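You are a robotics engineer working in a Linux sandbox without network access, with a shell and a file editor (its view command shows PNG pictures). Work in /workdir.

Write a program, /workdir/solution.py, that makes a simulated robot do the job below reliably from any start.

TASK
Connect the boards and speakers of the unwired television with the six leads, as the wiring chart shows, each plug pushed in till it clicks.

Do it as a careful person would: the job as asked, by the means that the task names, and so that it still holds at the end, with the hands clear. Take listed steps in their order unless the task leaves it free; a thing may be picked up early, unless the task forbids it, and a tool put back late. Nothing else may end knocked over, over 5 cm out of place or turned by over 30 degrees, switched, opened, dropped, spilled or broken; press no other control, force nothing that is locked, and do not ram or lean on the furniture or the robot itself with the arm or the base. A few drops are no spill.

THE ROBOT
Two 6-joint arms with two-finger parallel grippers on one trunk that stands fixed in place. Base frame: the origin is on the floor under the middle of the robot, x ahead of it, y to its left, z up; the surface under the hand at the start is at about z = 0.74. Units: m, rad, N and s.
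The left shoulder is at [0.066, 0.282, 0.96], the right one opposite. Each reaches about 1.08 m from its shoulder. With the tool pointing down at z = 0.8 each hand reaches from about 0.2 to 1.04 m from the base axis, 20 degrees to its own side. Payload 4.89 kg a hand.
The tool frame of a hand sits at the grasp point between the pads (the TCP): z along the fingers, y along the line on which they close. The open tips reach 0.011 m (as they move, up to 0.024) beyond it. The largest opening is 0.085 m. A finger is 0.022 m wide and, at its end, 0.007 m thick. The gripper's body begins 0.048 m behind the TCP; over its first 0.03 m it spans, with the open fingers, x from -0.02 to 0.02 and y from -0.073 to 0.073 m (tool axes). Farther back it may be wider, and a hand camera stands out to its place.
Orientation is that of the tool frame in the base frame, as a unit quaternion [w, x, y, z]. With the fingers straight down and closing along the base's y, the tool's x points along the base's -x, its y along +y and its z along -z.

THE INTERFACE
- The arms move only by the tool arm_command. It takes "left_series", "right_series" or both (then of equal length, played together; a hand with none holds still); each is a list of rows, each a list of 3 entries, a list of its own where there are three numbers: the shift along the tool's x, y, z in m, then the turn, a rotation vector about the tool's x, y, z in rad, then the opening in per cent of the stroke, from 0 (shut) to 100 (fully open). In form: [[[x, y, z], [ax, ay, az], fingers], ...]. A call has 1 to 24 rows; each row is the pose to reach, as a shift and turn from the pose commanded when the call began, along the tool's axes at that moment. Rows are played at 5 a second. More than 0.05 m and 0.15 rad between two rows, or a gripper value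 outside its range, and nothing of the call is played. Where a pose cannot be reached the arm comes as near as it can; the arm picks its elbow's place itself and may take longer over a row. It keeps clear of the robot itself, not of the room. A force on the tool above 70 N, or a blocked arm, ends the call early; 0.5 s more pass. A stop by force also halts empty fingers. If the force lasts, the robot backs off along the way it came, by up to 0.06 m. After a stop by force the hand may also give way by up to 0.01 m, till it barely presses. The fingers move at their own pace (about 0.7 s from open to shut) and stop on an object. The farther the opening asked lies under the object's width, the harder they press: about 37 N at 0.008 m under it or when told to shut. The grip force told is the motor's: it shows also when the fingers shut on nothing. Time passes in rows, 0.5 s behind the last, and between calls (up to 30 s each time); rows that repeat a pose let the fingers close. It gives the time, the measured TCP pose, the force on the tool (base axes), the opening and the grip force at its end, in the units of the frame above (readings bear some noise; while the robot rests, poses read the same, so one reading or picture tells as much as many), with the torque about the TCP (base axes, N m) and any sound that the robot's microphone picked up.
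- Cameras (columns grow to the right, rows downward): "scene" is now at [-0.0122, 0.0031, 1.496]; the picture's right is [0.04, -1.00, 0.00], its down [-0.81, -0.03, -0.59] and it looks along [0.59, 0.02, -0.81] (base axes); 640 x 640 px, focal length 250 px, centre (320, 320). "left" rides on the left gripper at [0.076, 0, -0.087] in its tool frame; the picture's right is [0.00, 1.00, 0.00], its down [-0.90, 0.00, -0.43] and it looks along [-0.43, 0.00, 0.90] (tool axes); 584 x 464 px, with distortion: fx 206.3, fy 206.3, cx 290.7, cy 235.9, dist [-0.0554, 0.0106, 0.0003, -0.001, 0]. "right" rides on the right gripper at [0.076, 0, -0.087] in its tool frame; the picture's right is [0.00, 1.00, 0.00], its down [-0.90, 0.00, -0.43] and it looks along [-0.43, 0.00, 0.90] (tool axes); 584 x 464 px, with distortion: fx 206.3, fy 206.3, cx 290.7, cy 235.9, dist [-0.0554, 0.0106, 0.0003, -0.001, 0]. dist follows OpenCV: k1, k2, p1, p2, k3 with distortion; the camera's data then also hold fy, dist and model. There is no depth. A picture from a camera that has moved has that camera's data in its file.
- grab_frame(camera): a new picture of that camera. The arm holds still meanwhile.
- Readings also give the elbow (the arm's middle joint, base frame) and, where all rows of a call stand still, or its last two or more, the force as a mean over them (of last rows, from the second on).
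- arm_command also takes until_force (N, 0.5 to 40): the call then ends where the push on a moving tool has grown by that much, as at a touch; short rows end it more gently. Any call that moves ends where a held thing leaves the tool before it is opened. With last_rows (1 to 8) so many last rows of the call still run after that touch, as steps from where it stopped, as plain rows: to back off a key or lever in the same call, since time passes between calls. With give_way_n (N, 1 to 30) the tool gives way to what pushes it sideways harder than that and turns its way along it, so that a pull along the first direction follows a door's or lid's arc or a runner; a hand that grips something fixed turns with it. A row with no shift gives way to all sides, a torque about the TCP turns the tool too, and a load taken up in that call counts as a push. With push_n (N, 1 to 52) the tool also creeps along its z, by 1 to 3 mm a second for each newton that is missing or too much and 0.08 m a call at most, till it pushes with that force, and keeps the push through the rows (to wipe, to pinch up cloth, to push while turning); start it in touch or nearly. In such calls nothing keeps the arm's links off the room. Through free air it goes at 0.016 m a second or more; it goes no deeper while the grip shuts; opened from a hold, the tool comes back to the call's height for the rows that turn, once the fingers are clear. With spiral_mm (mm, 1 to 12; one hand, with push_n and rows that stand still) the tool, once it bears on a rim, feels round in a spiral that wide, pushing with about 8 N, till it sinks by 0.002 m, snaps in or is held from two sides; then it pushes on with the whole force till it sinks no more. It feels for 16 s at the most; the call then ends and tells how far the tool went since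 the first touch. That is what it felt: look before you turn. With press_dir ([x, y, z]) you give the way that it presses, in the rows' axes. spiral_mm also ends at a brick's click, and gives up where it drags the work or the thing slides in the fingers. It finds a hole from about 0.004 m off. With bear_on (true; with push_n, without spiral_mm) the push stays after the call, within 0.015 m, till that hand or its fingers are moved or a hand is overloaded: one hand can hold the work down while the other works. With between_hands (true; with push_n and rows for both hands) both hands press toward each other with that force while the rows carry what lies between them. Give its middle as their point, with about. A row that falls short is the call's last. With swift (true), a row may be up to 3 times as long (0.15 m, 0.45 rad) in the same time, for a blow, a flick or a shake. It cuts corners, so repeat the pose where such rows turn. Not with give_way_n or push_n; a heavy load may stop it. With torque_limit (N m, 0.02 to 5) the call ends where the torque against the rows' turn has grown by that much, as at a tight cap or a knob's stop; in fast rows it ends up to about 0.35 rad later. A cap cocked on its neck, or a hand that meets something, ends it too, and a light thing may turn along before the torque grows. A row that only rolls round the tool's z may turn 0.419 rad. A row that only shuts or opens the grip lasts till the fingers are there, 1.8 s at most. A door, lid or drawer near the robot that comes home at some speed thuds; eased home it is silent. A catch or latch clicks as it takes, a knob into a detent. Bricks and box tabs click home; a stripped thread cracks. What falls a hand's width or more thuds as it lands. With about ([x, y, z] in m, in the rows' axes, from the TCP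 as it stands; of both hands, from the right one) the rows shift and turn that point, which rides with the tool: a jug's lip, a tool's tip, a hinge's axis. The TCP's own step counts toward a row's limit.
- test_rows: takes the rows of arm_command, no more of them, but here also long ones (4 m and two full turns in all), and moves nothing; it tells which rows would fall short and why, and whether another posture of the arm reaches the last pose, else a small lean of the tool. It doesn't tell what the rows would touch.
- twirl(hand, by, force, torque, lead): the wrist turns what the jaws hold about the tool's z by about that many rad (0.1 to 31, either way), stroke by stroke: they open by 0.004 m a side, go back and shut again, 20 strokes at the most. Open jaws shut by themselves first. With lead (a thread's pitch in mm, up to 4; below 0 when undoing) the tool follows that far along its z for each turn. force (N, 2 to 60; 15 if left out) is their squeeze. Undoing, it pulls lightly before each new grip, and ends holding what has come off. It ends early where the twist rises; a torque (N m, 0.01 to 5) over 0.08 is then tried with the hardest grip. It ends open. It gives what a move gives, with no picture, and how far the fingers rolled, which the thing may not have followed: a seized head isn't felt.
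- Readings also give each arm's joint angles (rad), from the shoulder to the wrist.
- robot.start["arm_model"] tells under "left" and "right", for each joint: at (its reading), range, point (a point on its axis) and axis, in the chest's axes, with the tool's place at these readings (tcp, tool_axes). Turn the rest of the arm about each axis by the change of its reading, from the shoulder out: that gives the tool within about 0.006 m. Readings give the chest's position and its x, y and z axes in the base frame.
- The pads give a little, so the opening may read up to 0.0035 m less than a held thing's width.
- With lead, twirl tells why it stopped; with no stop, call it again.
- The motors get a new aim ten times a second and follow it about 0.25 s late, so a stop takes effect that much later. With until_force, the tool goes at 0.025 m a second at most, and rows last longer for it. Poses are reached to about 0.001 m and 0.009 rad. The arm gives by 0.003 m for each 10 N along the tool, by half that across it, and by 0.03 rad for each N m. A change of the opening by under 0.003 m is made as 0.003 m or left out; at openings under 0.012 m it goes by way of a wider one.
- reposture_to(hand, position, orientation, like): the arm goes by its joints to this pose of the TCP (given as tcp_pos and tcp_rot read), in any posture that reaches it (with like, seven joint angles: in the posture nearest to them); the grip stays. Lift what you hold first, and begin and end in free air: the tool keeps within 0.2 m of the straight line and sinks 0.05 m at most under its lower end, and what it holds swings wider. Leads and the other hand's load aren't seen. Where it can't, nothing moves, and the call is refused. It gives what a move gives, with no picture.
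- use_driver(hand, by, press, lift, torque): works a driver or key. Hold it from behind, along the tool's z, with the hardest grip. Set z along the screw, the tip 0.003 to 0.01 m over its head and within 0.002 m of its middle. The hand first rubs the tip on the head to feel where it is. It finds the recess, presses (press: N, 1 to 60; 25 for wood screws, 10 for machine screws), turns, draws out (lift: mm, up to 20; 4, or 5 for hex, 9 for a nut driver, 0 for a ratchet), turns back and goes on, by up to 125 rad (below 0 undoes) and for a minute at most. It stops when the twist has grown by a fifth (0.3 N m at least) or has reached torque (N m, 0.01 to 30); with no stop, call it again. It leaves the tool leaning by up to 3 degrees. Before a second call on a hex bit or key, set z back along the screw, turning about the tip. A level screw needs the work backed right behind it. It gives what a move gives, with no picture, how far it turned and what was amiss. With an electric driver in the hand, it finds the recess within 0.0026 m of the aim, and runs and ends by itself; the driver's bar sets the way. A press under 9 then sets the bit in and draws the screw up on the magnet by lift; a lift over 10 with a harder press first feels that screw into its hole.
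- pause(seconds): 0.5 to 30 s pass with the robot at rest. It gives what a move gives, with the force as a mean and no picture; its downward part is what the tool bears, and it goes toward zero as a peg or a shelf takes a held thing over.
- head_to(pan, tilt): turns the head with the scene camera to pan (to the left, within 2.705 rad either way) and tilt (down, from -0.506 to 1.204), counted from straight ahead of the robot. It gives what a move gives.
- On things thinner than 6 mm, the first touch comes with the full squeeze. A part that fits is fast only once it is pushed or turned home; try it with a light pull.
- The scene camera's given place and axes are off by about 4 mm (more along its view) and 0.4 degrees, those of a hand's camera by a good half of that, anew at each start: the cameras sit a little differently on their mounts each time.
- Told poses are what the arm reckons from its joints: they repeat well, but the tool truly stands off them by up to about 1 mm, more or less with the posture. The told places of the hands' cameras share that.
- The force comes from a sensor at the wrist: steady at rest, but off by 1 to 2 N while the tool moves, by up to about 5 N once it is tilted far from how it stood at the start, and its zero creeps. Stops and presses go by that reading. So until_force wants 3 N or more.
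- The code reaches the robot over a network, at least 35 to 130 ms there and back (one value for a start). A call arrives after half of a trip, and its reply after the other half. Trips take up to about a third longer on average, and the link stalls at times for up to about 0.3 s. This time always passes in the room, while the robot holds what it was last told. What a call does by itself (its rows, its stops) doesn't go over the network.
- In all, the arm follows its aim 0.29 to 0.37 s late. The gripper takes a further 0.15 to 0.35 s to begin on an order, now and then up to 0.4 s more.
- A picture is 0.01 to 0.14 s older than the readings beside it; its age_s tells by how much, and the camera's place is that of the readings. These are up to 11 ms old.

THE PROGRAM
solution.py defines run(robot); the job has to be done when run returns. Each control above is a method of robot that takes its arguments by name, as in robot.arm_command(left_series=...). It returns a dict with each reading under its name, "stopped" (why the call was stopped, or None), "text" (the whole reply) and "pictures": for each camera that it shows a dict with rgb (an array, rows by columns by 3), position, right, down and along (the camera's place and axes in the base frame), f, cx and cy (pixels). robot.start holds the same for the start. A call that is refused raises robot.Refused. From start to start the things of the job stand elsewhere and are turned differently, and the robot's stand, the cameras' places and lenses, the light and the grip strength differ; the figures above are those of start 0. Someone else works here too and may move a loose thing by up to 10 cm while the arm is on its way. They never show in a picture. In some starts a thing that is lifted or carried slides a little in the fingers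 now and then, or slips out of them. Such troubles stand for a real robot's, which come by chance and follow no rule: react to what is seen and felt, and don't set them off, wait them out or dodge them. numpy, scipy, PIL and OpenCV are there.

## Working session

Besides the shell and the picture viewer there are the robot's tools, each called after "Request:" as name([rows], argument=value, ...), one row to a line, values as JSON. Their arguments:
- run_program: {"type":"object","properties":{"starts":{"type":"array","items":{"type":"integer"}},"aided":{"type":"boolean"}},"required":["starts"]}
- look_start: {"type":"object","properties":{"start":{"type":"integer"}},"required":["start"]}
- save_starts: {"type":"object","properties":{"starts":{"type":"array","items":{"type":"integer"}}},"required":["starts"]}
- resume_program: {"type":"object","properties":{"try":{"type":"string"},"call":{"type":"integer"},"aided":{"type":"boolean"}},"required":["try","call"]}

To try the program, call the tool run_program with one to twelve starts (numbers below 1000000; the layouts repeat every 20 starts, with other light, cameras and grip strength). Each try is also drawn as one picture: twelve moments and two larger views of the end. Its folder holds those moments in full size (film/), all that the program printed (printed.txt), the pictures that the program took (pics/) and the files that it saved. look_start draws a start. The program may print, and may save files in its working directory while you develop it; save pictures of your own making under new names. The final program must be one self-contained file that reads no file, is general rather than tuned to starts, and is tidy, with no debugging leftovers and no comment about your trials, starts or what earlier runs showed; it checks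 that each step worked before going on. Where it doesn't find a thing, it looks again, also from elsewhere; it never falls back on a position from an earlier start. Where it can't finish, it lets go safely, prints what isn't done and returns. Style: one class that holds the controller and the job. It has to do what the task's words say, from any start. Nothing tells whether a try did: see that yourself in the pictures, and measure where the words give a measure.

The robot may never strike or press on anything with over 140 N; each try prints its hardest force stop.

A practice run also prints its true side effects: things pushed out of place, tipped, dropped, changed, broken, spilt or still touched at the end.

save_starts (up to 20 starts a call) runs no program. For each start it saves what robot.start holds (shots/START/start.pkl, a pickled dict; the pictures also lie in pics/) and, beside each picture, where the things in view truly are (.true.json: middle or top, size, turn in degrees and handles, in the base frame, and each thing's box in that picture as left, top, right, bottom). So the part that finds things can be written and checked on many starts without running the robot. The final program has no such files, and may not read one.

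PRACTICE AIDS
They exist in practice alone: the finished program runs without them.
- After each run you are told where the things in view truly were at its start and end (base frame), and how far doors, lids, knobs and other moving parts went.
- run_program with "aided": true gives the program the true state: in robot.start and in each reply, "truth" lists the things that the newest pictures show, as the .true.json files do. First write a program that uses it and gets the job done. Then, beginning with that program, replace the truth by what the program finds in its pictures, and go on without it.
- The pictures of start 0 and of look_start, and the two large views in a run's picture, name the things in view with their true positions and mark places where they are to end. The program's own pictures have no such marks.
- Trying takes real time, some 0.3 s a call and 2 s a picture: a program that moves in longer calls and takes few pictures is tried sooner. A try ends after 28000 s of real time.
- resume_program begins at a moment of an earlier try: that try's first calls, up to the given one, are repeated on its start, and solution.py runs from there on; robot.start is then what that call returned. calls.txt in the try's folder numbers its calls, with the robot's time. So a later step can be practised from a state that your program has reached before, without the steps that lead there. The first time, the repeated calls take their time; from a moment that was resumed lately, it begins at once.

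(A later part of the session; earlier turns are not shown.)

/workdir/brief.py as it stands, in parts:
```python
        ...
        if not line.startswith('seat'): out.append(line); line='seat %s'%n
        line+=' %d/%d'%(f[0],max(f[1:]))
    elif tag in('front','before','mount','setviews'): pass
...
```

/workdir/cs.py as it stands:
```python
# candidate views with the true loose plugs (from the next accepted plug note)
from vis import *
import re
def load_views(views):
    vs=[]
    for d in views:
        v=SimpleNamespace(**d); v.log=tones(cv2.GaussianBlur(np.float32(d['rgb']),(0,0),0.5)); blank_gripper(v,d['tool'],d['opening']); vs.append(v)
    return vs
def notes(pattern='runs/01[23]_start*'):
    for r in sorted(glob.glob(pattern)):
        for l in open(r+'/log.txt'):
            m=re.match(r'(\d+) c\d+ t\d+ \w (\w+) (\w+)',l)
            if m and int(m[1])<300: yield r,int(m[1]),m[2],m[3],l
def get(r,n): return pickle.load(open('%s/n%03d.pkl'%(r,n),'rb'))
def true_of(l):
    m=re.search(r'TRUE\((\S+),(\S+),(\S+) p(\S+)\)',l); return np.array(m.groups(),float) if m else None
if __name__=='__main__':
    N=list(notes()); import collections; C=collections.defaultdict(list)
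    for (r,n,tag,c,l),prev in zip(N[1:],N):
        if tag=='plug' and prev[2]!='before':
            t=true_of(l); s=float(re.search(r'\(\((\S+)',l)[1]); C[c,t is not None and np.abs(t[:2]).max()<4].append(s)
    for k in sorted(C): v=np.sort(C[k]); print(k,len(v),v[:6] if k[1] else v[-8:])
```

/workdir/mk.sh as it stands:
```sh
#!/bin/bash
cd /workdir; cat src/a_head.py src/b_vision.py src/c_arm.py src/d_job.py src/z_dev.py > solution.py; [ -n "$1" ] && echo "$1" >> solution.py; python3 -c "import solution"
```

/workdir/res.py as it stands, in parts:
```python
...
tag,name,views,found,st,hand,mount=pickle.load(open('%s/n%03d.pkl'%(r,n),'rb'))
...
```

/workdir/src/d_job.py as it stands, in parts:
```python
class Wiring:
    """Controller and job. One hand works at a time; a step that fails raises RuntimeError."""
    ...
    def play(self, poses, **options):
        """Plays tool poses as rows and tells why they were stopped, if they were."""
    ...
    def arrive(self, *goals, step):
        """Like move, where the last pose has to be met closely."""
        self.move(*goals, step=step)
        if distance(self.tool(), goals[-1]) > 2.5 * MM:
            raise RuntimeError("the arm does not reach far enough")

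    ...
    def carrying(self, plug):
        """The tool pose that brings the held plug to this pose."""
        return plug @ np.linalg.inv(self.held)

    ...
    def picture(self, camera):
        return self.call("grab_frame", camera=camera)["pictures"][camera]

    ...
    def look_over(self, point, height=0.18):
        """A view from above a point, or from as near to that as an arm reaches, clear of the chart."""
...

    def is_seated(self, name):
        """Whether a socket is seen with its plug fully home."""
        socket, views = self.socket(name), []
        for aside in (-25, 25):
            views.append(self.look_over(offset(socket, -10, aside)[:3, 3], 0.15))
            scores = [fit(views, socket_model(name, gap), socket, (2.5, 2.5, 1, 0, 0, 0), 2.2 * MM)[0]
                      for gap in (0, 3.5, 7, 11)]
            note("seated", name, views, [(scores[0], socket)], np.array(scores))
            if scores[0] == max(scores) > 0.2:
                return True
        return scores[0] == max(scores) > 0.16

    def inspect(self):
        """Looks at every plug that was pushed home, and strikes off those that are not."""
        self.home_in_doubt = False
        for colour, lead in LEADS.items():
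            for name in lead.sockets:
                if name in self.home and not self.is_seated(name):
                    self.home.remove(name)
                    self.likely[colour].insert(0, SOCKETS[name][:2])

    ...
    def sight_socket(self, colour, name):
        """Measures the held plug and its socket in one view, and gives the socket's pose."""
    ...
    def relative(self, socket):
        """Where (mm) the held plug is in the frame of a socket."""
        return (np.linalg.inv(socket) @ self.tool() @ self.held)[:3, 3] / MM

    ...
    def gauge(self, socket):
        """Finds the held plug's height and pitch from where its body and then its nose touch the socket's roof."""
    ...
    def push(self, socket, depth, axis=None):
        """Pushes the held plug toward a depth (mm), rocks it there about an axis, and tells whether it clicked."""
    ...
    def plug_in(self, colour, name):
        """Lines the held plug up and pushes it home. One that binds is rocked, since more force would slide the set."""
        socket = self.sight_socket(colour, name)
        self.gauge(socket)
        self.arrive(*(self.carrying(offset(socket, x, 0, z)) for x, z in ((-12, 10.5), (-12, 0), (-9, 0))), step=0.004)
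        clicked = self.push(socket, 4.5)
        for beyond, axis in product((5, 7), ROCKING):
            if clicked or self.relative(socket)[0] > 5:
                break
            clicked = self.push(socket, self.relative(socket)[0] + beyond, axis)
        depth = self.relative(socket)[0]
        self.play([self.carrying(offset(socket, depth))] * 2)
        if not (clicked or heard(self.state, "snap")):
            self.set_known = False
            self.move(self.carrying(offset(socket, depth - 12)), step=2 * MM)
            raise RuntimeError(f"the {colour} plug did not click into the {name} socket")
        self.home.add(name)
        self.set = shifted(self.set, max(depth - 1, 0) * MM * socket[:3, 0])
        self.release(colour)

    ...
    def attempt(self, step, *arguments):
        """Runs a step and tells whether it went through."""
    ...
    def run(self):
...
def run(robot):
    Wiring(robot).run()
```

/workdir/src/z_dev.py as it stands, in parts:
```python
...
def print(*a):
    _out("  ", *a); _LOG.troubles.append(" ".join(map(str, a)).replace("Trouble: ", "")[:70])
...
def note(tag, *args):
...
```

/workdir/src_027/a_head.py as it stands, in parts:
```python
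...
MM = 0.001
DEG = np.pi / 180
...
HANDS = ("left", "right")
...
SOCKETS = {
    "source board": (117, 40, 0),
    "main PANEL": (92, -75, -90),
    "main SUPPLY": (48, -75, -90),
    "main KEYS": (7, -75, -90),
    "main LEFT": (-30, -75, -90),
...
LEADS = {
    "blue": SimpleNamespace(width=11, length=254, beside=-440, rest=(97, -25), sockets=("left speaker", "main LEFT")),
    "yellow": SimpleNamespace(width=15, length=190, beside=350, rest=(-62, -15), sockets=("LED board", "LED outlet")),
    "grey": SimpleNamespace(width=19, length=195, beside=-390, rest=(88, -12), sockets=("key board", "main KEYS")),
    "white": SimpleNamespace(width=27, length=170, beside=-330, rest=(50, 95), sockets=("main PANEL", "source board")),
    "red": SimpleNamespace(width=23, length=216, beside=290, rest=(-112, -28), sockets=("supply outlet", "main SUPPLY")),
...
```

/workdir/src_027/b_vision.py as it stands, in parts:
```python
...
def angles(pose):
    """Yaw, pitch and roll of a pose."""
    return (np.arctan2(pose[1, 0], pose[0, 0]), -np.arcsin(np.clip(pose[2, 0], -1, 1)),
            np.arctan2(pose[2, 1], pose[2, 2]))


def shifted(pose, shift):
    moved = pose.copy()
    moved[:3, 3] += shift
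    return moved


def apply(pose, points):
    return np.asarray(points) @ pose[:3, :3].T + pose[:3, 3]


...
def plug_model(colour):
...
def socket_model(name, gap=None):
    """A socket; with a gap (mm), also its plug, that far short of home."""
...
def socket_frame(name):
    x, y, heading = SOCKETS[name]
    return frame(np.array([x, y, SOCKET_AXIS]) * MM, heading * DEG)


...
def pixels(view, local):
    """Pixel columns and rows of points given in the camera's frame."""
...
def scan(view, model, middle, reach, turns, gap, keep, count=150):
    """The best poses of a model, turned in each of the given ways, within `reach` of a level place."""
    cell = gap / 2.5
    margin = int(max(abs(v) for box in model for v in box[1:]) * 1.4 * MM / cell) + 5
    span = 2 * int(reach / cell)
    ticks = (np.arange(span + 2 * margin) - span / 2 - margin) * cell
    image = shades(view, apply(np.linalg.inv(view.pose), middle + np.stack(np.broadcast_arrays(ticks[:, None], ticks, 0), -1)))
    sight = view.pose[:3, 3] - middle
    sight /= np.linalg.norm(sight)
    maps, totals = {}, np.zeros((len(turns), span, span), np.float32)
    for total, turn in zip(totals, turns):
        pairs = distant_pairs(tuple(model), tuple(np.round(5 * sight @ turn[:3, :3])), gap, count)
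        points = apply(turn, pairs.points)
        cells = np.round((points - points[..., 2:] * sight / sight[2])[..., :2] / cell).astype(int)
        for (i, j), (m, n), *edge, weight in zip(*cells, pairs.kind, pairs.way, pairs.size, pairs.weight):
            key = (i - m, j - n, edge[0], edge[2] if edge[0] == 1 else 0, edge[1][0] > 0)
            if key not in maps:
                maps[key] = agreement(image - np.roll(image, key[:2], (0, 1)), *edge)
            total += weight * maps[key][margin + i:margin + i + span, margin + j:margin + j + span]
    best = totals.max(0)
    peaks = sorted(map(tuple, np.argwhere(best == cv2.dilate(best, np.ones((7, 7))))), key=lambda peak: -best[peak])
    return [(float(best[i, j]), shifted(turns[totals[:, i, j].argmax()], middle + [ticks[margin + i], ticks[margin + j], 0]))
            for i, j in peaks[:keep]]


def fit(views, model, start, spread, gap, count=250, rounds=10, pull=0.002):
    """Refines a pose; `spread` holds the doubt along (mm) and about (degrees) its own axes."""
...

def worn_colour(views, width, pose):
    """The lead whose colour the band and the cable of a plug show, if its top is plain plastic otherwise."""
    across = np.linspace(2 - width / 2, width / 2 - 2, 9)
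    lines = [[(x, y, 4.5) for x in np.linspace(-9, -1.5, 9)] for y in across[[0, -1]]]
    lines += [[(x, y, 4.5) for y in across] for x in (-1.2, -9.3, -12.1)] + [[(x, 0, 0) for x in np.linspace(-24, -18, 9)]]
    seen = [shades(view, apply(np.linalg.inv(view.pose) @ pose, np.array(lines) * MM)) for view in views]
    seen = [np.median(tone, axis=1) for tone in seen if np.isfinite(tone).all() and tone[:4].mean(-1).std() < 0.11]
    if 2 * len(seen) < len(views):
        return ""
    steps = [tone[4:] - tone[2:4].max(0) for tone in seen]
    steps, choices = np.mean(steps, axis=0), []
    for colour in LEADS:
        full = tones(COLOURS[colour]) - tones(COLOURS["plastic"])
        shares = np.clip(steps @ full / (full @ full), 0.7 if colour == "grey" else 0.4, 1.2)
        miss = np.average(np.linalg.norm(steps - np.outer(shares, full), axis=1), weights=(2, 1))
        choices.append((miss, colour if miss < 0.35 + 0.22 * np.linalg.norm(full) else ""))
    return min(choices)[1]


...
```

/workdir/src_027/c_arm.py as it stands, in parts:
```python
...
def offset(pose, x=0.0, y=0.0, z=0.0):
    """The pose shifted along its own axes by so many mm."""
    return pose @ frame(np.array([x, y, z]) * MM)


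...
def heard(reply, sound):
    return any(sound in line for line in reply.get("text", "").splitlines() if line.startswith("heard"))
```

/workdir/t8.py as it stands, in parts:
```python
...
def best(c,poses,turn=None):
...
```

View /workdir/v/a.png

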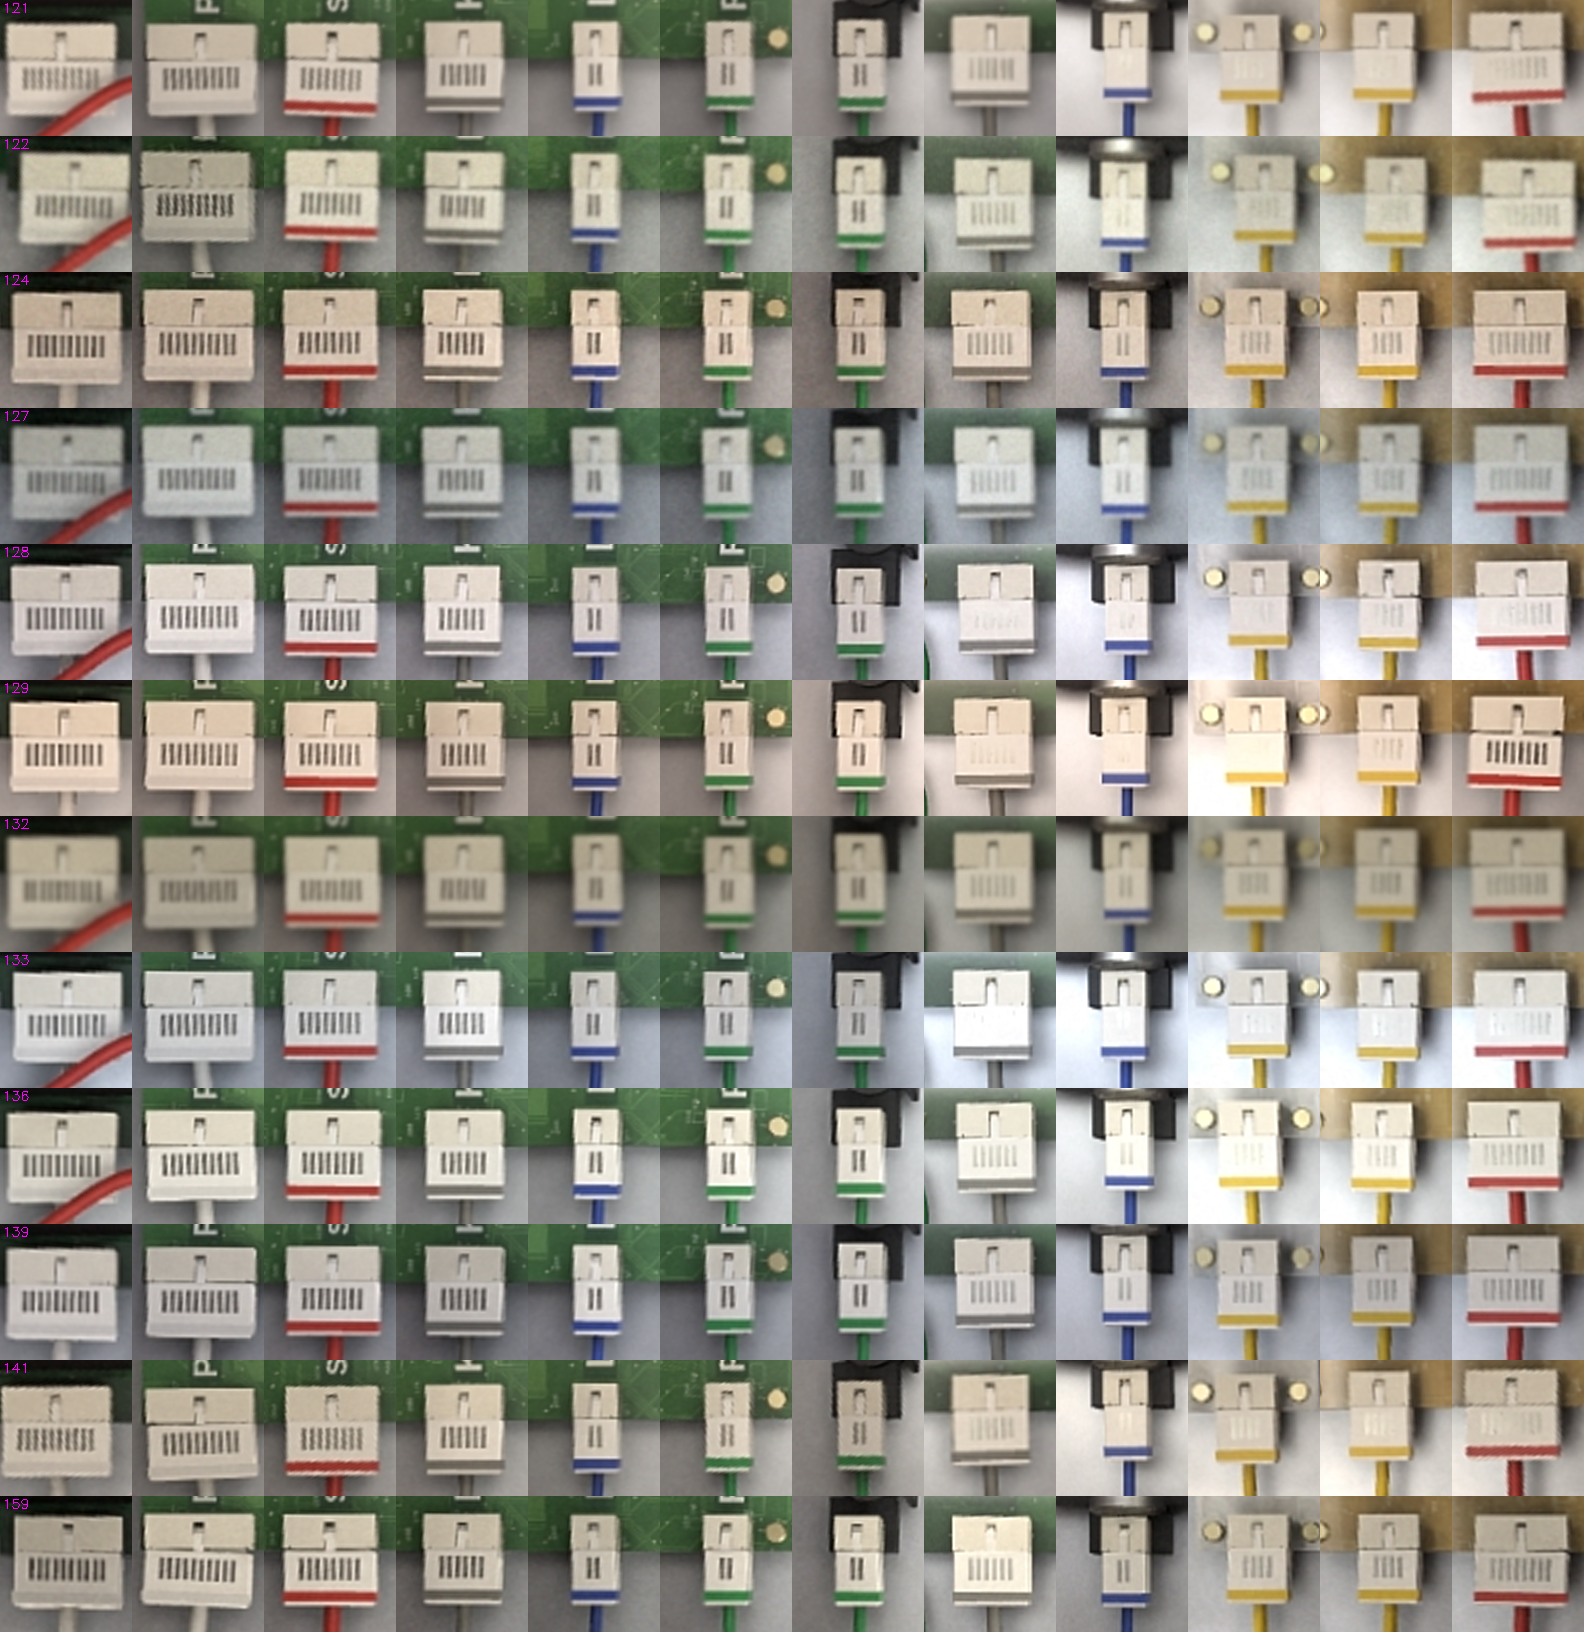

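```bash
cd /workdir && for s in 121 122 124 127 128 129 132 133 136 139 141 159; do python3 brief.py 028_$s | grep -E 'PANEL|^[0-9]+ c[0-9]+ . red.*utlet|white.*board| [ryp]-?[0-9]+:' | sed -E 's/^[0-9]+ c[0-9]+ . ([a-z]+) .*held[^)]*\) +/\1 /' | tr '\n' ';' | sed "s/^/$s: /"; echo; done; grep -h -A8 "socket main PANEL" runs/028_start128/log.txt | head -8 | cut -c1-150;  grep -h -A4 "socket main PANEL" runs/028_start141/log.txt runs/028_start159/log.txt | grep push| cut -c1-150
```

```text
121: white PANEL0.49(1.2,0.6) roof8.8/1 -1:9!;white board0.47(-0.6,1.5) roof7.0/3 0:15!;red utlet0.41(0.5,0.3) roof7.0/-0 -3:15 r-2:8 y-1:9 p0:7!;red UPPLY0.44(1.7,0.8) roof7.4/2 -2:15 r-0:4!;
122: grey KEYS0.37(-1.5,-1.2) roof6.3/0 -2:16 r1:6!;white PANEL0.40(0.2,1.7) roof6.7/-1 -3:13 r-3:8 y-2:8 p-1:6 r1:9!;white board0.41(-1.0,-1.9) roof7.0/1 -0:12 r3:5 y4:12 p8:2!;red utlet0.40(-0.4,-0.5) roof6.4/2 0:10!;
124: white PANEL0.46(1.1,0.2) roof7.6/1 0:10!;white board0.43(-1.6,0.6) roof7.5/0 -0:16!;red utlet0.47(0.8,-1.3) roof7.7/-0 0:11!;
127: white PANEL0.40(1.8,1.3) roof7.3/-1 0:12!;white board0.39(-0.4,1.3) roof7.5/1 0:12!;red utlet0.36(0.1,-0.1) roof7.1/-1 0:10!;
128: white PANEL0.50(0.2,-0.2) roof10.6/0 -2:14 r-1:9 y-1:10 p1:7!;white board0.46(-0.7,0.5) roof8.4/-1 0:14 r0:13 y1:13 p4:8 r7:11;  Trouble: the white plug did not click into the source board socket;white board0.47(1.7,0.9) roof5.2/-9 -0:17!;red utlet0.44(0.1,-0.3) roof6.6/-0 0:10!; w27 held0.00(0.1 ) PANEL0.50(0.8,0.3) roof5.8/-0 -1:10!;
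129: white PANEL0.49(2.5,0.5) roof5.7/-3 -1:12!;white board0.44(-2.5,0.7) roof6.4/-1 1:16!;red utlet0.43(1.2,-2.4) roof6.5/-2 -2:15 r-1:9 y-0:9!;
132: white PANEL0.41(1.1,0.5) roof7.3/-2 0:10!;white board0.35(-1.6,0.3) roof7.5/-1 -1:18!;red utlet0.33(1.2,-1.4) roof7.5/2 0:10!;
133: white PANEL0.50(0.0,0.2) roof6.6/-2 -0:11!;white board0.41(-0.4,0.8) roof6.7/-2 -0:15!;red utlet0.46(1.0,-0.3) roof6.6/-3 -0:10!;
136: white PANEL0.49(1.6,0.3) roof7.8/1 -2:13 r1:4!;white board0.37(-0.5,1.1) roof7.5/-1 0:13!;red utlet0.47(0.9,-0.1) roof7.5/-3 -0:10!;
139: white PANEL0.55(1.5,0.3) roof5.9/-3 -1:11!;white board0.35(-2.6,0.8) roof6.8/1 1:13!;red utlet0.37(0.9,-1.8) roof6.2/-8 -3:14 r-2:9 y-2:8 p-1:9 r1:11!;red UPPLY0.49(1.2,0.9) roof7.8/4 -2:14 r1:5!;
141: grey board0.45(-1.7,0.6) roof9.0/-4 -0:9 r1:7 y2:9 p2:10 r6:6!;white PANEL0.54(0.6,1.1) roof10.0/-2 -3:14 r-0:3!;white board0.51(-2.1,1.4) roof7.2/-3 0:14!;red utlet0.45(-0.8,0.5) roof7.6/2 0:11!;red UPPLY0.45(0.9,2.3) roof7.7/4 -2:11 r1:4!;
159: white PANEL0.51(1.8,1.0) roof7.5/1 -3:15 r-1:5 y0:8!;white board0.34(-2.1,0.6) roof7.6/-2 0:14!;red utlet0.51(0.5,-2.0) roof7.6/2 -2:14 r-1:10 y-0:10 p1:8!;red UPPLY0.44(0.8,0.3) roof6.2/-2 -1:13 r-0:5 y0:8 p2:6!;
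85 c221 t508 R socket main PANEL p33 (0.50) <0.2 -0.2 0.0|-0.0 -0.0 0.0>
86 c225 t520 R roof 12.64 10.64 0.00
87 c228 t525 R push straight [-1.97 -0.12 0.19] [14.48 -3.49 1.90] False
88 c229 t527 R push roll [-1.07 -0.10 0.40] [9.49 -2.56 2.00] False
89 c230 t529 R push yaw [-0.70 -0.23 0.38] [9.98 -3.96 1.10] False
90 c231 t532 R push pitch [0.93 -0.25 0.36] [6.99 -1.24 0.70] True
91 c236 t539 R candidates white p34 ((0.51 <49.3 114.8 27.5|109.9 -0.0 0.0>) (0.51 <49.3 114.8 27.5|109.9 -0.0 0.0>) (0.25 <52.5 105.2 27.5|-73.7 -0.0
92 c241 t555 L plug white p35 ((0.39 <48.5 114.6 27.4|109.9 -0.0 0.0>))
110 c292 t678 L push straight [-3.17 -0.49 -0.05] [13.89 5.41 -1.50] False
111 c293 t680 L push roll [-0.25 -0.50 -0.27] [2.60 1.40 -1.00] True
119 c313 t736 L push straight [-2.82 -0.35 0.12] [14.91 5.58 -1.40] False
120 c314 t738 L push roll [-1.02 -0.07 0.42] [5.00 0.59 -0.50] False
121 c315 t740 L push yaw [0.11 0.03 0.26] [8.20 4.19 -0.20] True
```

```bash
cd /workdir && cat > follow.py <<'E'
# follow.py "socket name" run_start ... : rectified crops of a socket in the views after its click
from cs import *
import sys,re
name=sys.argv[1]; rows=[]
for st in sys.argv[2:]:
    d='runs/'+st.replace('_','_start'); on=False; row=[]
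    for l in open(d+'/log.txt'):
        m=re.match(r'(\d+) c\d+ t\d+ \w (\w+) (.*?) p\d+',l)
        if not m: continue
        if m[2]=='socket' and m[3]==name: on=True; continue
        if not on or m[2] not in('candidates','before','socket','seated','plug') : continue
        t=get(d,int(m[1])); dd=t[2][-1]; v=SimpleNamespace(**dd); P=t[4]@socket_frame(name)
        loc=apply(np.linalg.inv(v.pose),P[:3,3]); 
        u,w=pixels(v,loc)
        if loc[2]<0.03 or np.linalg.norm(loc)>0.27 or not(10<u<574 and 10<w<440): continue
        xs=np.linspace(14,-22,160); ys=np.linspace(18,-18,160)
        pts=np.stack(np.broadcast_arrays(xs[:,None],ys,4.6),-1)*MM
        im=cv2.remap(dd['rgb'],*pixels(v,apply(np.linalg.inv(v.pose)@P,pts)),cv2.INTER_CUBIC).copy()
        if np.median(im)<70: continue
        cv2.putText(im,st[4:]+':'+m[1]+m[2][:4],(2,12),0,.45,(255,0,255),1); row.append(im)
    idx=np.unique(np.round(np.r_[0,1,2,np.linspace(3,len(row)-1,7)]).astype(int)); row=[row[i] for i in idx if i<len(row)]
    row+= [np.zeros((160,160,3),np.uint8)]*(10-len(row)); rows.append(np.hstack(row))
cv2.imwrite('v/a.png',np.vstack(rows)[...,::-1])
E
python3 follow.py "main PANEL" 028_128 028_141 028_159 028_122
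```

```text
(no output)
```

View /workdir/v/a.png

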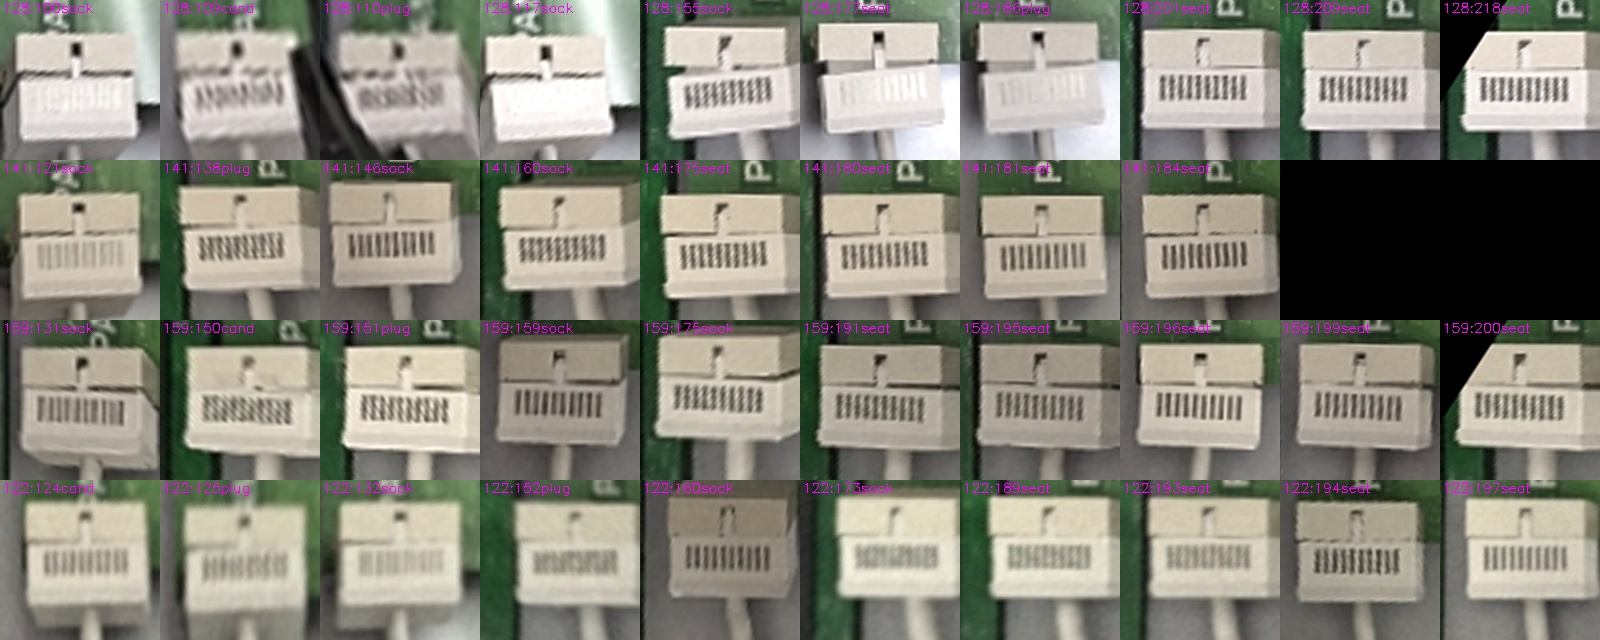

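```bash
cd /workdir && cat res.py; echo ----; cat res2.py; python3 brief.py 028_124 | grep white | cut -c1-160; grep -n -B1 -A4 "socket main PANEL" runs/028_start124/log.txt | cut -c1-140
```

```text
# res.py run_start held_note : text to append so that a resumed run does plug_in from that sighting
import sys,re,pickle,numpy as np
r='runs/'+sys.argv[1].replace('_','_start'); n=int(sys.argv[2])
tag,name,views,found,st,hand,mount=pickle.load(open('%s/n%03d.pkl'%(r,n),'rb'))
sock=pickle.load(open('%s/n%03d.pkl'%(r,n+1),'rb'))[1]
l=[l for l in open(r+'/log.txt') if l.startswith('%d '%n)][0]; m=re.search(r'\) <(\S+) (\S+) ',l)
sys.stderr.write('call %d\n'%(int(l.split()[1][1:])-1))
print('''def run(robot):
    job = _LOG.job = Wiring(_Spy(robot)); job.hand=%r; job.opening[job.hand]=0; job.mount[job.hand]=np.array(%s); job.set=np.array(%s); job.held=offset(np.array(%s),%f,%f)
    job.attempt(job.plug_in,%r,%r); job.picture("scene")
    builtins.print("\\n".join(l.split(" ",4)[-1][:110] for l in open("log.txt").read().split("\\n") if l))'''%(hand,mount.tolist(),st.tolist(),found[0][1].tolist(),-float(m[1]),-float(m[2]),name,sock))
----
# res2.py run_start candidates_note colour[,colour] [extra] : text to append so that a resumed run goes on with these leads
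import sys,re,pickle,numpy as np,glob
r='runs/'+sys.argv[1].replace('_','_start'); n=int(sys.argv[2]); mounts={}; home=set()
for l in open(r+'/log.txt'):
    m=re.match(r'(\d+) c(\d+) t\d+ \w (\w+) (.*)',l)
    if not m: continue
    if int(m[1])==n: break
    call=int(m[2])
    if m[3]=='socket': sock=re.match(r'(.*?) p\d+',m[4])[1]
    if m[3]=='push' and 'True' in l: home.add(sock)
for f in sorted(glob.glob(r+'/n*.pkl'))[:120]:
    t=pickle.load(open(f,'rb')); mounts[t[5]]=t[6].tolist()
t=pickle.load(open('%s/n%03d.pkl'%(r,n),'rb'))
sys.stderr.write('call %d (before the look), home %s\n'%(int(m[2])-2,home))
print('''def run(robot):
    _LOG.t0=time.time(); job = _LOG.job = Wiring(_Spy(robot)); job.hand=%r; job.mount={k:np.array(v) for k,v in %r.items()}; job.set=np.array(%s); job.set_known=True; job.home=%r
    job.opening={h:min(max(robot.start[h+"_grip_width"],0),STROKE) for h in HANDS}
    for c in LEADS:
        if job.home & set(LEADS[c].sockets): job.likely[c]=[LEADS[c].rest]
    %s
    try:
        for c in %r: job.connect(c)
    except _Over: print("CAP")
    builtins.print(" | ".join(_LOG.troubles)[-500:], len(job.home))'''%(t[5],mounts,t[4].tolist(),home,sys.argv[4] if len(sys.argv)>4 else 'pass',sys.argv[3].split(',')))
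80 c188 L white [0.60] L+0 {0.58 -98,-324,11,180 } tch2.2 w27 held0.00(1.1 ) PANEL0.46(1.1,0.2) roof7.6/1 0:10!
93 c221 L white [0.47] L-0 {0.33 52,115,27,111 } tch1.8 w27 held0.00(-0.5 ) board0.43(-1.6,0.6) roof7.5/0 -0:16!
89-89 c209 t463 L held white p33 (0.00) <1.1 -0.1 0.0|0.0 -0.0 0.0>
90:90 c209 t463 L socket main PANEL p33 (0.46) <1.1 0.2 0.0|0.0 -0.0 0.0>
91-91 c213 t476 L roof 9.46 7.58 1.30
92-92 c216 t481 L push straight [0.23 -0.16 0.25] [10.20 2.59 -1.50] True
93-93 c221 t488 L candidates white p34 ((0.47 <52.5 115.2 27.5|110.7 -0.0 0.0>) (0.46 <52.6 115.3 27.5|111.6 -0.0 0.0>) (0.26 <8.2 25.7 27.5
94-94 c223 t492 L plug white p35 ((0.47 <52.6 115.3 26.7|111.1 -0.0 0.0>))
```

```bash
cd /workdir && cat > exp_click.txt <<'E'

def _probe(self, colour, name):
    socket = self.sight_socket(colour, name); self.gauge(socket)
    self.arrive(*(self.carrying(offset(socket, x, 0, z)) for x, z in ((-12, 10.5), (-12, 0), (-9, 0))), step=0.004)
    def go(d):
        self.play([self.carrying(offset(socket, d))] * 4)
        f = -np.array(self.state[self.hand + "_force"]) @ socket[:3, :3]
        s = "SNAP" if heard(self.state, "snap") else "POP" if heard(self.state, "pop") else ""
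        builtins.print("%.1f>%.2f:%.1f%s" % (d, self.relative(socket)[0], f[0], s), end="  "); return s
    for rnd in range(2):
        for d in list(np.arange(-7, -3, 1.0)) + list(np.arange(-3, 5.1, 0.5)): go(d)
        builtins.print("\nback")
        for d in np.arange(4, -12, -1.0): go(d)
        builtins.print("\nin")
Wiring.plug_in = _probe
E
./mk.sh "$(cat exp_click.txt; python3 res.py 028_124 89 | sed 's/job.attempt(job.plug_in/job.girth=27; job.attempt(job.plug_in/' | head -3)"
```

```text
call 208
```

Request:
resume_program(try="runs/028_start124", call=208)

```text
start 124: the program ran to its end; ended at 588 s after 82 calls; force stops 0; side effects: leads panel a is still touched; picture: runs/029_start124/film.png
truly, at the start (base frame, m): white lead middle [0.746, -0.194, 0.751]; white lead plug middle [0.651, -0.194, 0.752], turned 0.0 degrees; white lead plug middle [0.84, -0.195, 0.752], turned 179.0 degrees; red lead middle [0.74, 0.42, 0.751]; red lead plug middle [0.623, 0.42, 0.752], turned 0.0 degrees; red lead plug middle [0.857, 0.42, 0.752], turned -180.0 degrees; yellow lead middle [0.74, 0.48, 0.751]; yellow lead plug middle [0.636, 0.48, 0.752], turned 5.0 degrees; yellow lead plug middle [0.844, 0.48, 0.752], turned 175.0 degrees; grey lead middle [0.745, -0.254, 0.751]; grey lead plug middle [0.639, -0.254, 0.752], turned -3.0 degrees; grey lead plug middle [0.852, -0.255, 0.752], turned -179.0 degrees; blue lead middle [0.745, -0.309, 0.75]; blue lead plug middle [0.608, -0.308, 0.752], turned -6.0 degrees; blue lead plug middle [0.881, -0.31, 0.752], turned 179.0 degrees; green lead middle [0.74, 0.54, 0.751]
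truly, at the end (base frame, m): white lead middle [0.836, 0.158, 0.77]; white lead plug middle [0.838, 0.07, 0.778], turned 51.0 degrees; red lead middle [0.74, 0.42, 0.751]; red lead plug middle [0.623, 0.42, 0.752], turned -11.0 degrees; yellow lead plug middle [0.689, 0.314, 0.778], turned -112.0 degrees; grey lead middle [0.722, 0.134, 0.773]; grey lead plug middle [0.636, 0.148, 0.778], turned 82.0 degrees; grey lead plug middle [0.753, 0.057, 0.778], turned -94.0 degrees; blue lead middle [0.721, 0.183, 0.769]; blue lead plug middle [0.716, 0.056, 0.778], turned -30.0 degrees; unwired television middle [0.75, 0.127, 0.773], turned -90.0 degrees; wiring chart middle [1.019, 0.12, 0.873], turned -91.0 degrees; wiring board middle [0.74, 0.219, 0.744], turned -90.0 degrees; lead board middle [0.745, -0.249, 0.744], turned -90.0 degrees
-7.0>-7.57:-0.1  -6.0>-6.57:1.4  -5.0>-5.83:2.4  -4.0>-5.26:4.3  -3.0>-4.96:5.4  -2.5>-4.86:5.1  -2.0>-4.59:7.3  -1.5>-4.49:7.2  -1.0>-4.39:8.0  -0.5>-3.82:9.2  0.0>-3.72:9.1  0.5>-3.12:9.6  1.0>-3.09:9.7  1.5>-2.95:10.0  2.0>-2.85:9.8  2.5>-2.24:11.8  3.0>-2.14:11.5  3.5>-1.84:12.5  4.0>-1.30:14.1  4.5>-1.14:13.9  5.0>-0.90:14.5  
back
4.0>-0.74:12.7  3.0>-0.72:10.2  2.0>-0.89:8.0  1.0>-0.86:5.5  0.0>-0.83:3.2  -1.0>-0.77:0.5  -2.0>-0.84:-2.5  -3.0>-0.91:-4.3  -4.0>-4.20:-0.6  -5.0>-4.97:-0.9  -6.0>-5.77:-1.2  -7.0>-6.77:-0.9  -8.0>-7.67:-1.1  -9.0>-9.17:-1.0  -10.0>-10.27:-1.0  -11.0>-10.87:-1.1  
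in
-7.0>-7.37:-0.8  -6.0>-6.37:-0.4  -5.0>-5.27:0.1  -4.0>-4.77:1.7  -3.0>-4.03:2.9  -2.5>-3.83:3.2  -2.0>-3.43:5.2  -1.5>-3.43:4.7  -1.0>-3.23:5.4  -0.5>-3.13:5.5  0.0>-2.79:7.4  0.5>-2.79:7.3  1.0>-2.72:7.7  1.5>-2.22:9.2  2.0>-2.12:8.9  2.5>-1.92:10.1  3.0>-1.82:9.5  3.5>-0.84:11.3  4.0>-0.84:10.5  4.5>-0.44:12.1  5.0>-0.34:11.7  
back
4.0>-0.44:11.6  3.0>-0.39:7.6  2.0>-0.36:5.7  1.0>-0.33:3.1  0.0>-0.27:0.7  -1.0>-0.34:-2.1  -2.0>-0.74:-3.4  -3.0>-2.90:-0.3  -4.0>-3.77:-0.7  -5.0>-4.77:-0.7  -6.0>-5.77:-0.6  -7.0>-6.37:-0.7  -8.0>-8.17:-0.9  -9.0>-9.07:-0.9  -10.0>-10.07:-0.7  -11.0>-10.97:-1.0  
in
```

```bash
cd /workdir && cat > exp_click.txt <<'E'

def _probe(self, colour, name):
    socket = self.sight_socket(colour, name); self.gauge(socket)
    self.arrive(*(self.carrying(offset(socket, x, 0, z)) for x, z in ((-12, 10.5), (-12, 0), (-9, 0))), step=0.004)
    def go(d):
        self.play([self.carrying(offset(socket, d))] * 3)
        f = -np.array(self.state[self.hand + "_force"]) @ socket[:3, :3]
        s = "SNAP" if heard(self.state, "snap") else "POP" if heard(self.state, "pop") else ""
        builtins.print("%.1f>%.2f:%.1f%s" % (d, self.relative(socket)[0], f[0], s), end="  "); return s
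    builtins.print(self.push(socket, 4.5))
    go(4.5); go(0.3)
    for d in np.arange(-1, -14, -1.0):
        if go(d) == "POP": break
        if d % 2 == 0: go(0); builtins.print("|", end=" ")
    for top in (-1, 0, 1, 2, 3, 4, 5):
        builtins.print("\ntop", top, end=" ")
        go(-5); go(-9)
        if go(top) == "SNAP":
            go(top + 2); go(top + 4); go(0); break
Wiring.plug_in = _probe
E
./mk.sh "$(cat exp_click.txt; python3 res.py 028_124 89 | sed 's/job.attempt(job.plug_in/job.girth=27; job.attempt(job.plug_in/' | head -3)"
```

```text
call 208
```

Request:
resume_program(try="runs/028_start124", call=208)

```text
start 124: the program ran to its end; ended at 528 s after 46 calls; force stops 0; side effects: leads panel a is still touched; picture: runs/030_start124/film.png
truly, at the start (base frame, m): white lead middle [0.746, -0.194, 0.751]; white lead plug middle [0.651, -0.194, 0.752], turned 0.0 degrees; white lead plug middle [0.84, -0.195, 0.752], turned 179.0 degrees; red lead middle [0.74, 0.42, 0.751]; red lead plug middle [0.623, 0.42, 0.752], turned 0.0 degrees; red lead plug middle [0.857, 0.42, 0.752], turned -180.0 degrees; yellow lead middle [0.74, 0.48, 0.751]; yellow lead plug middle [0.636, 0.48, 0.752], turned 5.0 degrees; yellow lead plug middle [0.844, 0.48, 0.752], turned 175.0 degrees; grey lead middle [0.745, -0.254, 0.751]; grey lead plug middle [0.639, -0.254, 0.752], turned -3.0 degrees; grey lead plug middle [0.852, -0.255, 0.752], turned -179.0 degrees; blue lead middle [0.745, -0.309, 0.75]; blue lead plug middle [0.608, -0.308, 0.752], turned -6.0 degrees; blue lead plug middle [0.881, -0.31, 0.752], turned 179.0 degrees; green lead middle [0.74, 0.54, 0.751]
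truly, at the end (base frame, m): white lead middle [0.827, 0.151, 0.771]; white lead plug middle [0.838, 0.058, 0.778], turned 66.0 degrees; red lead middle [0.74, 0.42, 0.751]; red lead plug middle [0.623, 0.42, 0.752], turned -2.0 degrees; yellow lead plug middle [0.688, 0.316, 0.778], turned -116.0 degrees; grey lead middle [0.722, 0.136, 0.773]; grey lead plug middle [0.636, 0.15, 0.778], turned 94.0 degrees; grey lead plug middle [0.753, 0.059, 0.778], turned -101.0 degrees; blue lead middle [0.72, 0.185, 0.769]; blue lead plug middle [0.716, 0.059, 0.778], turned -32.0 degrees; unwired television middle [0.75, 0.13, 0.773], turned -90.0 degrees; wiring chart middle [1.019, 0.12, 0.873], turned -91.0 degrees; wiring board middle [0.74, 0.22, 0.744], turned -90.0 degrees; lead board middle [0.745, -0.249, 0.744], turned -90.0 degrees
True
4.5>-0.18:9.6  0.3>-0.08:0.2  -1.0>-0.05:-2.4  -2.0>-0.12:-4.8  0.0>-0.18:-0.2  | -3.0>-0.22:-7.4  -4.0>-0.32:-8.8  0.0>-0.37:-0.6  | -5.0>-0.96:-10.4  -6.0>-1.46:-10.2  0.0>-1.50:2.6  | -7.0>-4.35:-3.0  -8.0>-7.77:-0.7POP  
top -1 -5.0>-5.90:2.3  -9.0>-8.97:-1.1  -1.0>-4.91:7.6  
top 0 -5.0>-4.87:-0.3  -9.0>-8.87:-0.9  0.0>-4.21:9.2  
top 1 -5.0>-4.54:-2.2  -9.0>-9.14:-1.1  1.0>-3.51:10.4  
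top 2 -5.0>-3.48:-2.4  -9.0>-8.87:-1.1  2.0>-3.24:11.6  
top 3 -5.0>-3.48:-3.4  -9.0>-9.17:-1.0  3.0>-2.97:13.1  
top 4 -5.0>-3.08:-3.4  -9.0>-8.97:-1.0  4.0>-2.47:13.7  
top 5 -5.0>-5.24:-1.0  -9.0>-9.27:-0.7  5.0>-0.14:10.0SNAP  7.0>0.70:14.9  9.0>0.94:18.3  0.0>0.96:-2.3
```

```bash
cd /workdir && ./mk.sh && head -12 vis.py && cat > gaps.py <<'E'
from cs import *
import sys,re
from multiprocessing import Pool
def colour_of(name): return next(c for c,l in LEADS.items() if name in l.sockets)
def measure(views,name,socket):
    socket=fit(views,socket_model(name,0),socket,(2.5,2.5,1,0,0,0),2.2*MM)[1]
    s1,sock=fit(views,socket_model(name),socket,(0.6,0.4,0,0,0,1),1.8*MM,count=400)
    m=[b for i,b in enumerate(plug_model(colour_of(name))) if i not in(1,4)]
    s2,plug=fit(views,m,sock,(1,0.4,0,0,0,2),1.8*MM,count=400)
    r=np.linalg.inv(sock)@plug
    return r[0,3]/MM,angles(r)[0]/DEG,s1,s2
def one(d):
    out=[];rock={};
    for l in open(d+'/log.txt'):
        m=re.match(r'(\d+) c\d+ t\d+ \w (\w+) (.*)',l)
        if not m: continue
        if m[2]=='socket': cur=re.match(r'(.*?) p\d+',m[3])[1]
        if m[2]=='push': rock[cur]=not m[3].startswith('straight')
        if m[2]=='seated':
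            t=get(d,int(m[1])); out.append((d[5:].replace('start',''),int(m[1]),t[1],rock.get(t[1]),*measure(load_views(t[2]),t[1],t[3][0][1])))
    return out
if __name__=='__main__':
    ds=sorted(glob.glob('runs/028_start*'))
    with Pool(8) as p: R=sum(p.map(one,ds),[])
    pickle.dump(R,open('gaps.pkl','wb'))
    for name in SOCKETS:
        print(name,' '.join('%.1f/%.0f%s'%(r[4],r[5],'*' if r[3] else '') for r in R if r[2]==name))
E
nproc; time OMP_NUM_THREADS=1 python3 gaps.py
```

```text
import pickle,json,time,glob,sys
exec(open('/workdir/src/a_head.py').read()+open('/workdir/src/b_vision.py').read()+open('/workdir/src/c_arm.py').read())
def toolpose(r,h):
    q=r[h+'_tcp_rot']; T=np.eye(4); T[:3,:3]=Rotation.from_quat([q[1],q[2],q[3],q[0]]).as_matrix(); T[:3,3]=r[h+'_tcp_pos']; return T
def draw(im,view,model,pose,sc,org=(0,0),col=(255,0,255)):
    for b in model:
        s=np.reshape(b[1:],(3,2))*MM
        C=np.array([[s[0,i],s[1,j],s[2,k]] for i in(0,1) for j in(0,1) for k in(0,1)])
        u=(np.column_stack(pixels(view,apply(np.linalg.inv(view.pose)@pose,C)))-org+0.5)*sc
        for a,c in [(1,3),(3,7),(7,5),(5,1)]:
            cv2.line(im,tuple(np.int32(u[a]*16)),tuple(np.int32(u[c]*16)),col,1,cv2.LINE_AA,4)
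def crop(rgb,view,model,pose,half=30,sc=4):
2
source board -0.5/0 0.0/-0* -0.1/-1 -0.3/-0 0.2/2 0.1/1 -0.0/2 -0.0/1 0.0/1 -0.1/2 0.2/1 -0.1/-0 -0.1/0 -0.3/-1
main PANEL -0.2/2 -0.1/1* -0.3/-0 0.2/0 -1.7/5* -2.2/5* 0.1/-0 0.0/1 -0.1/-1 -0.1/0 -0.3/1 -0.3/1* -0.4/-0 -0.5/2* -0.7/-3*
main SUPPLY -0.6/-1* -0.1/-1 0.1/2 0.2/1 -0.2/1 -0.2/1 -0.5/1 -0.1/1 0.2/0 0.3/0 0.1/0 0.1/0* 0.4/2* -0.6/1*
main KEYS -0.0/0 -0.5/0* -0.0/-0 0.2/-1 0.0/0 -0.0/-0 -0.1/1 -0.0/1 0.1/0 0.2/0 -0.0/1 0.0/1 0.0/-0 0.1/0
main LEFT 0.3/2 0.1/-0 0.2/3 0.2/1 0.1/1 0.3/-0 0.4/-0 -0.3/2 0.2/3 0.3/0 -0.1/1 -0.2/2 -0.1/1 -0.0/2
main RIGHT 0.2/0 0.4/2 0.1/1 0.1/2 0.4/0 0.2/2 0.2/1 0.2/0 0.1/1 0.2/2 -0.1/0 0.3/2 0.4/1 -0.1/1
right speaker -0.5/1 0.0/2 -0.2/0 0.3/1 0.1/-0 -0.2/0 -0.0/1 -0.1/-0 -0.1/1 0.1/1 0.5/0 0.3/1 0.2/1 -0.0/0
key board 0.1/1 -0.0/1 -0.3/2 -0.0/2 0.0/2 -0.1/2 0.0/3 -0.2/2 -0.0/2 -0.1/2 -0.0/3 -0.0/2 0.1/1 -0.4/2* -0.1/2* 0.1/2
left speaker 0.2/1 0.4/-1 0.2/1 0.4/1 0.1/1 0.2/2 0.1/-0 0.4/0 0.1/1 -0.0/2 0.2/1 0.1/1 0.1/1 -0.1/1
LED board 0.3/0 0.4/1 0.0/-2 0.5/0 0.4/0 0.4/0 0.4/0 0.5/-0 0.0/1 0.3/-0 0.0/0 0.4/1 0.1/1 0.3/-0
LED outlet 0.2/-0 0.4/1 0.4/1 -0.0/-1 -0.2/-1 -0.3/1 -0.4/1 0.3/-0 0.1/1 -0.1/0 -0.0/-0 0.1/0 0.4/1 0.3/-2
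supply outlet -0.8/4* -0.3/0 0.1/0 0.0/0 0.4/-1 0.3/-0 0.3/-1 -0.9/-0* -0.9/-1* -0.3/2 0.3/-0 0.2/1 -0.1/1* -0.1/1 -0.3/-2*
real	0m41.050s
user	1m10.270s
sys	0m4.468s
```

```bash
cd /workdir && cp -r src src_028 && python3 - <<'E'
def edit(p,pairs):
    s=open(p).read()
    for a,b in pairs:
        assert s.count(a)==1,(s.count(a),a)
        s=s.replace(a,b)
    open(p,'w').write(s)
edit('src/b_vision.py',[('''def worn_colour(views''','''def shortfall(views, colour, name, pose):
    """How far (mm) the plug in a socket near this pose stands short of the mouth."""
    body = [box for box in plug_model(colour) if -14 <= box[1] < 0]
    socket = fit(views, socket_model(name), pose, (0.6, 0.4, 0, 0, 0, 1), 1.8 * MM, count=400)[1]
    plug = fit(views, body, socket, (1, 0.4, 0, 0, 0, 2), 1.8 * MM, count=400)[1]
    return (np.linalg.inv(plug) @ socket)[0, 3] / MM


def worn_colour(views'''),
('''    return [(float(best[i, j]), shifted(turns[totals[:, i, j].argmax()], middle + [ticks[margin + i], ticks[margin + j], 0]))
''','''    ticks = ticks[margin:]
    return [(float(best[i, j]), shifted(turns[totals[:, i, j].argmax()], middle + [ticks[i], ticks[j], 0]))
''')])
edit('src/d_job.py',[('''    def is_seated(self, name):
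        """Whether a socket is seen with its plug fully home."""
        socket, views = self.socket(name), []
        for aside in (-25, 25):
            views.append(self.look_over(offset(socket, -10, aside)[:3, 3], 0.15))
            scores = [fit(views, socket_model(name, gap), socket, (2.5, 2.5, 1, 0, 0, 0), 2.2 * MM)[0]
                      for gap in (0, 3.5, 7, 11)]
            note("seated", name, views, [(scores[0], socket)], np.array(scores))
            if scores[0] == max(scores) > 0.2:
                return True
        return scores[0] == max(scores) > 0.16
''','''    def is_seated(self, colour, name):
        """Whether a socket is seen with its plug fully home; in doubt, it is also looked at from the other side."""
        socket, views = self.socket(name), []
        for aside, least in ((-25, 0.2), (25, 0.16)):
            views.append(self.look_over(offset(socket, -10, aside)[:3, 3], 0.15))
            scores, poses = zip(*(fit(views, socket_model(name, gap), socket, (2.5, 2.5, 1, 0, 0, 0), 2.2 * MM)
                                  for gap in (0, 3.5, 7, 11)))
            note("seated", name, views, [(scores[0], socket)], np.array(scores), "gap", shortfall(views, colour, name, poses[0]))
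            if scores[0] == max(scores) > least and shortfall(views, colour, name, poses[0]) < 0.8:
                return True
        return False
'''),
('not self.is_seated(name)','not self.is_seated(colour, name)'),
('''            clicked = self.push(socket, self.relative(socket)[0] + beyond, axis)
''','''            clicked = self.push(socket, self.relative(socket)[0] + beyond, axis)
            if clicked:  # It may click just short of the mouth.
                self.push(socket, self.relative(socket)[0] + 6, "roll")
''')])
E
sed -i "s|line+=' %d/%d'%(f\[0\],max(f\[1:\]))|line+=' %d/%d'%(f[0],max(f[1:]))+('g%.1f'%float(r.split('gap')[1]) if 'gap' in r else '')|" brief.py
cat > res3.py <<'E'
# res3.py run_start "socket" : resume at that plug_in, then inspect it
import sys,re,subprocess
r='runs/'+sys.argv[1].replace('_','_start')
n=[int(l.split()[0])-1 for l in open(r+'/log.txt') if ' socket '+sys.argv[2]+' p' in l][0]
t=subprocess.run(['python3','res.py',sys.argv[1],str(n)],stdout=subprocess.PIPE,text=True).stdout
c=re.search(r"plug_in,('\w+')",t)[1]
print(t.replace('job.attempt(job.plug_in','job.girth=LEADS[%s].width; job.attempt(job.plug_in'%c).replace('job.picture("scene")','job.set_known=True; job.mount={h:job.mount[job.hand] for h in HANDS}; builtins.print(job.is_seated(%s,%r))'%(c,sys.argv[2])))
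E
./mk.sh "$(python3 res3.py 028_159 'main PANEL')"; python3 res3.py 028_129 'supply outlet' >/dev/null
```

```text
call 305
call 273
```

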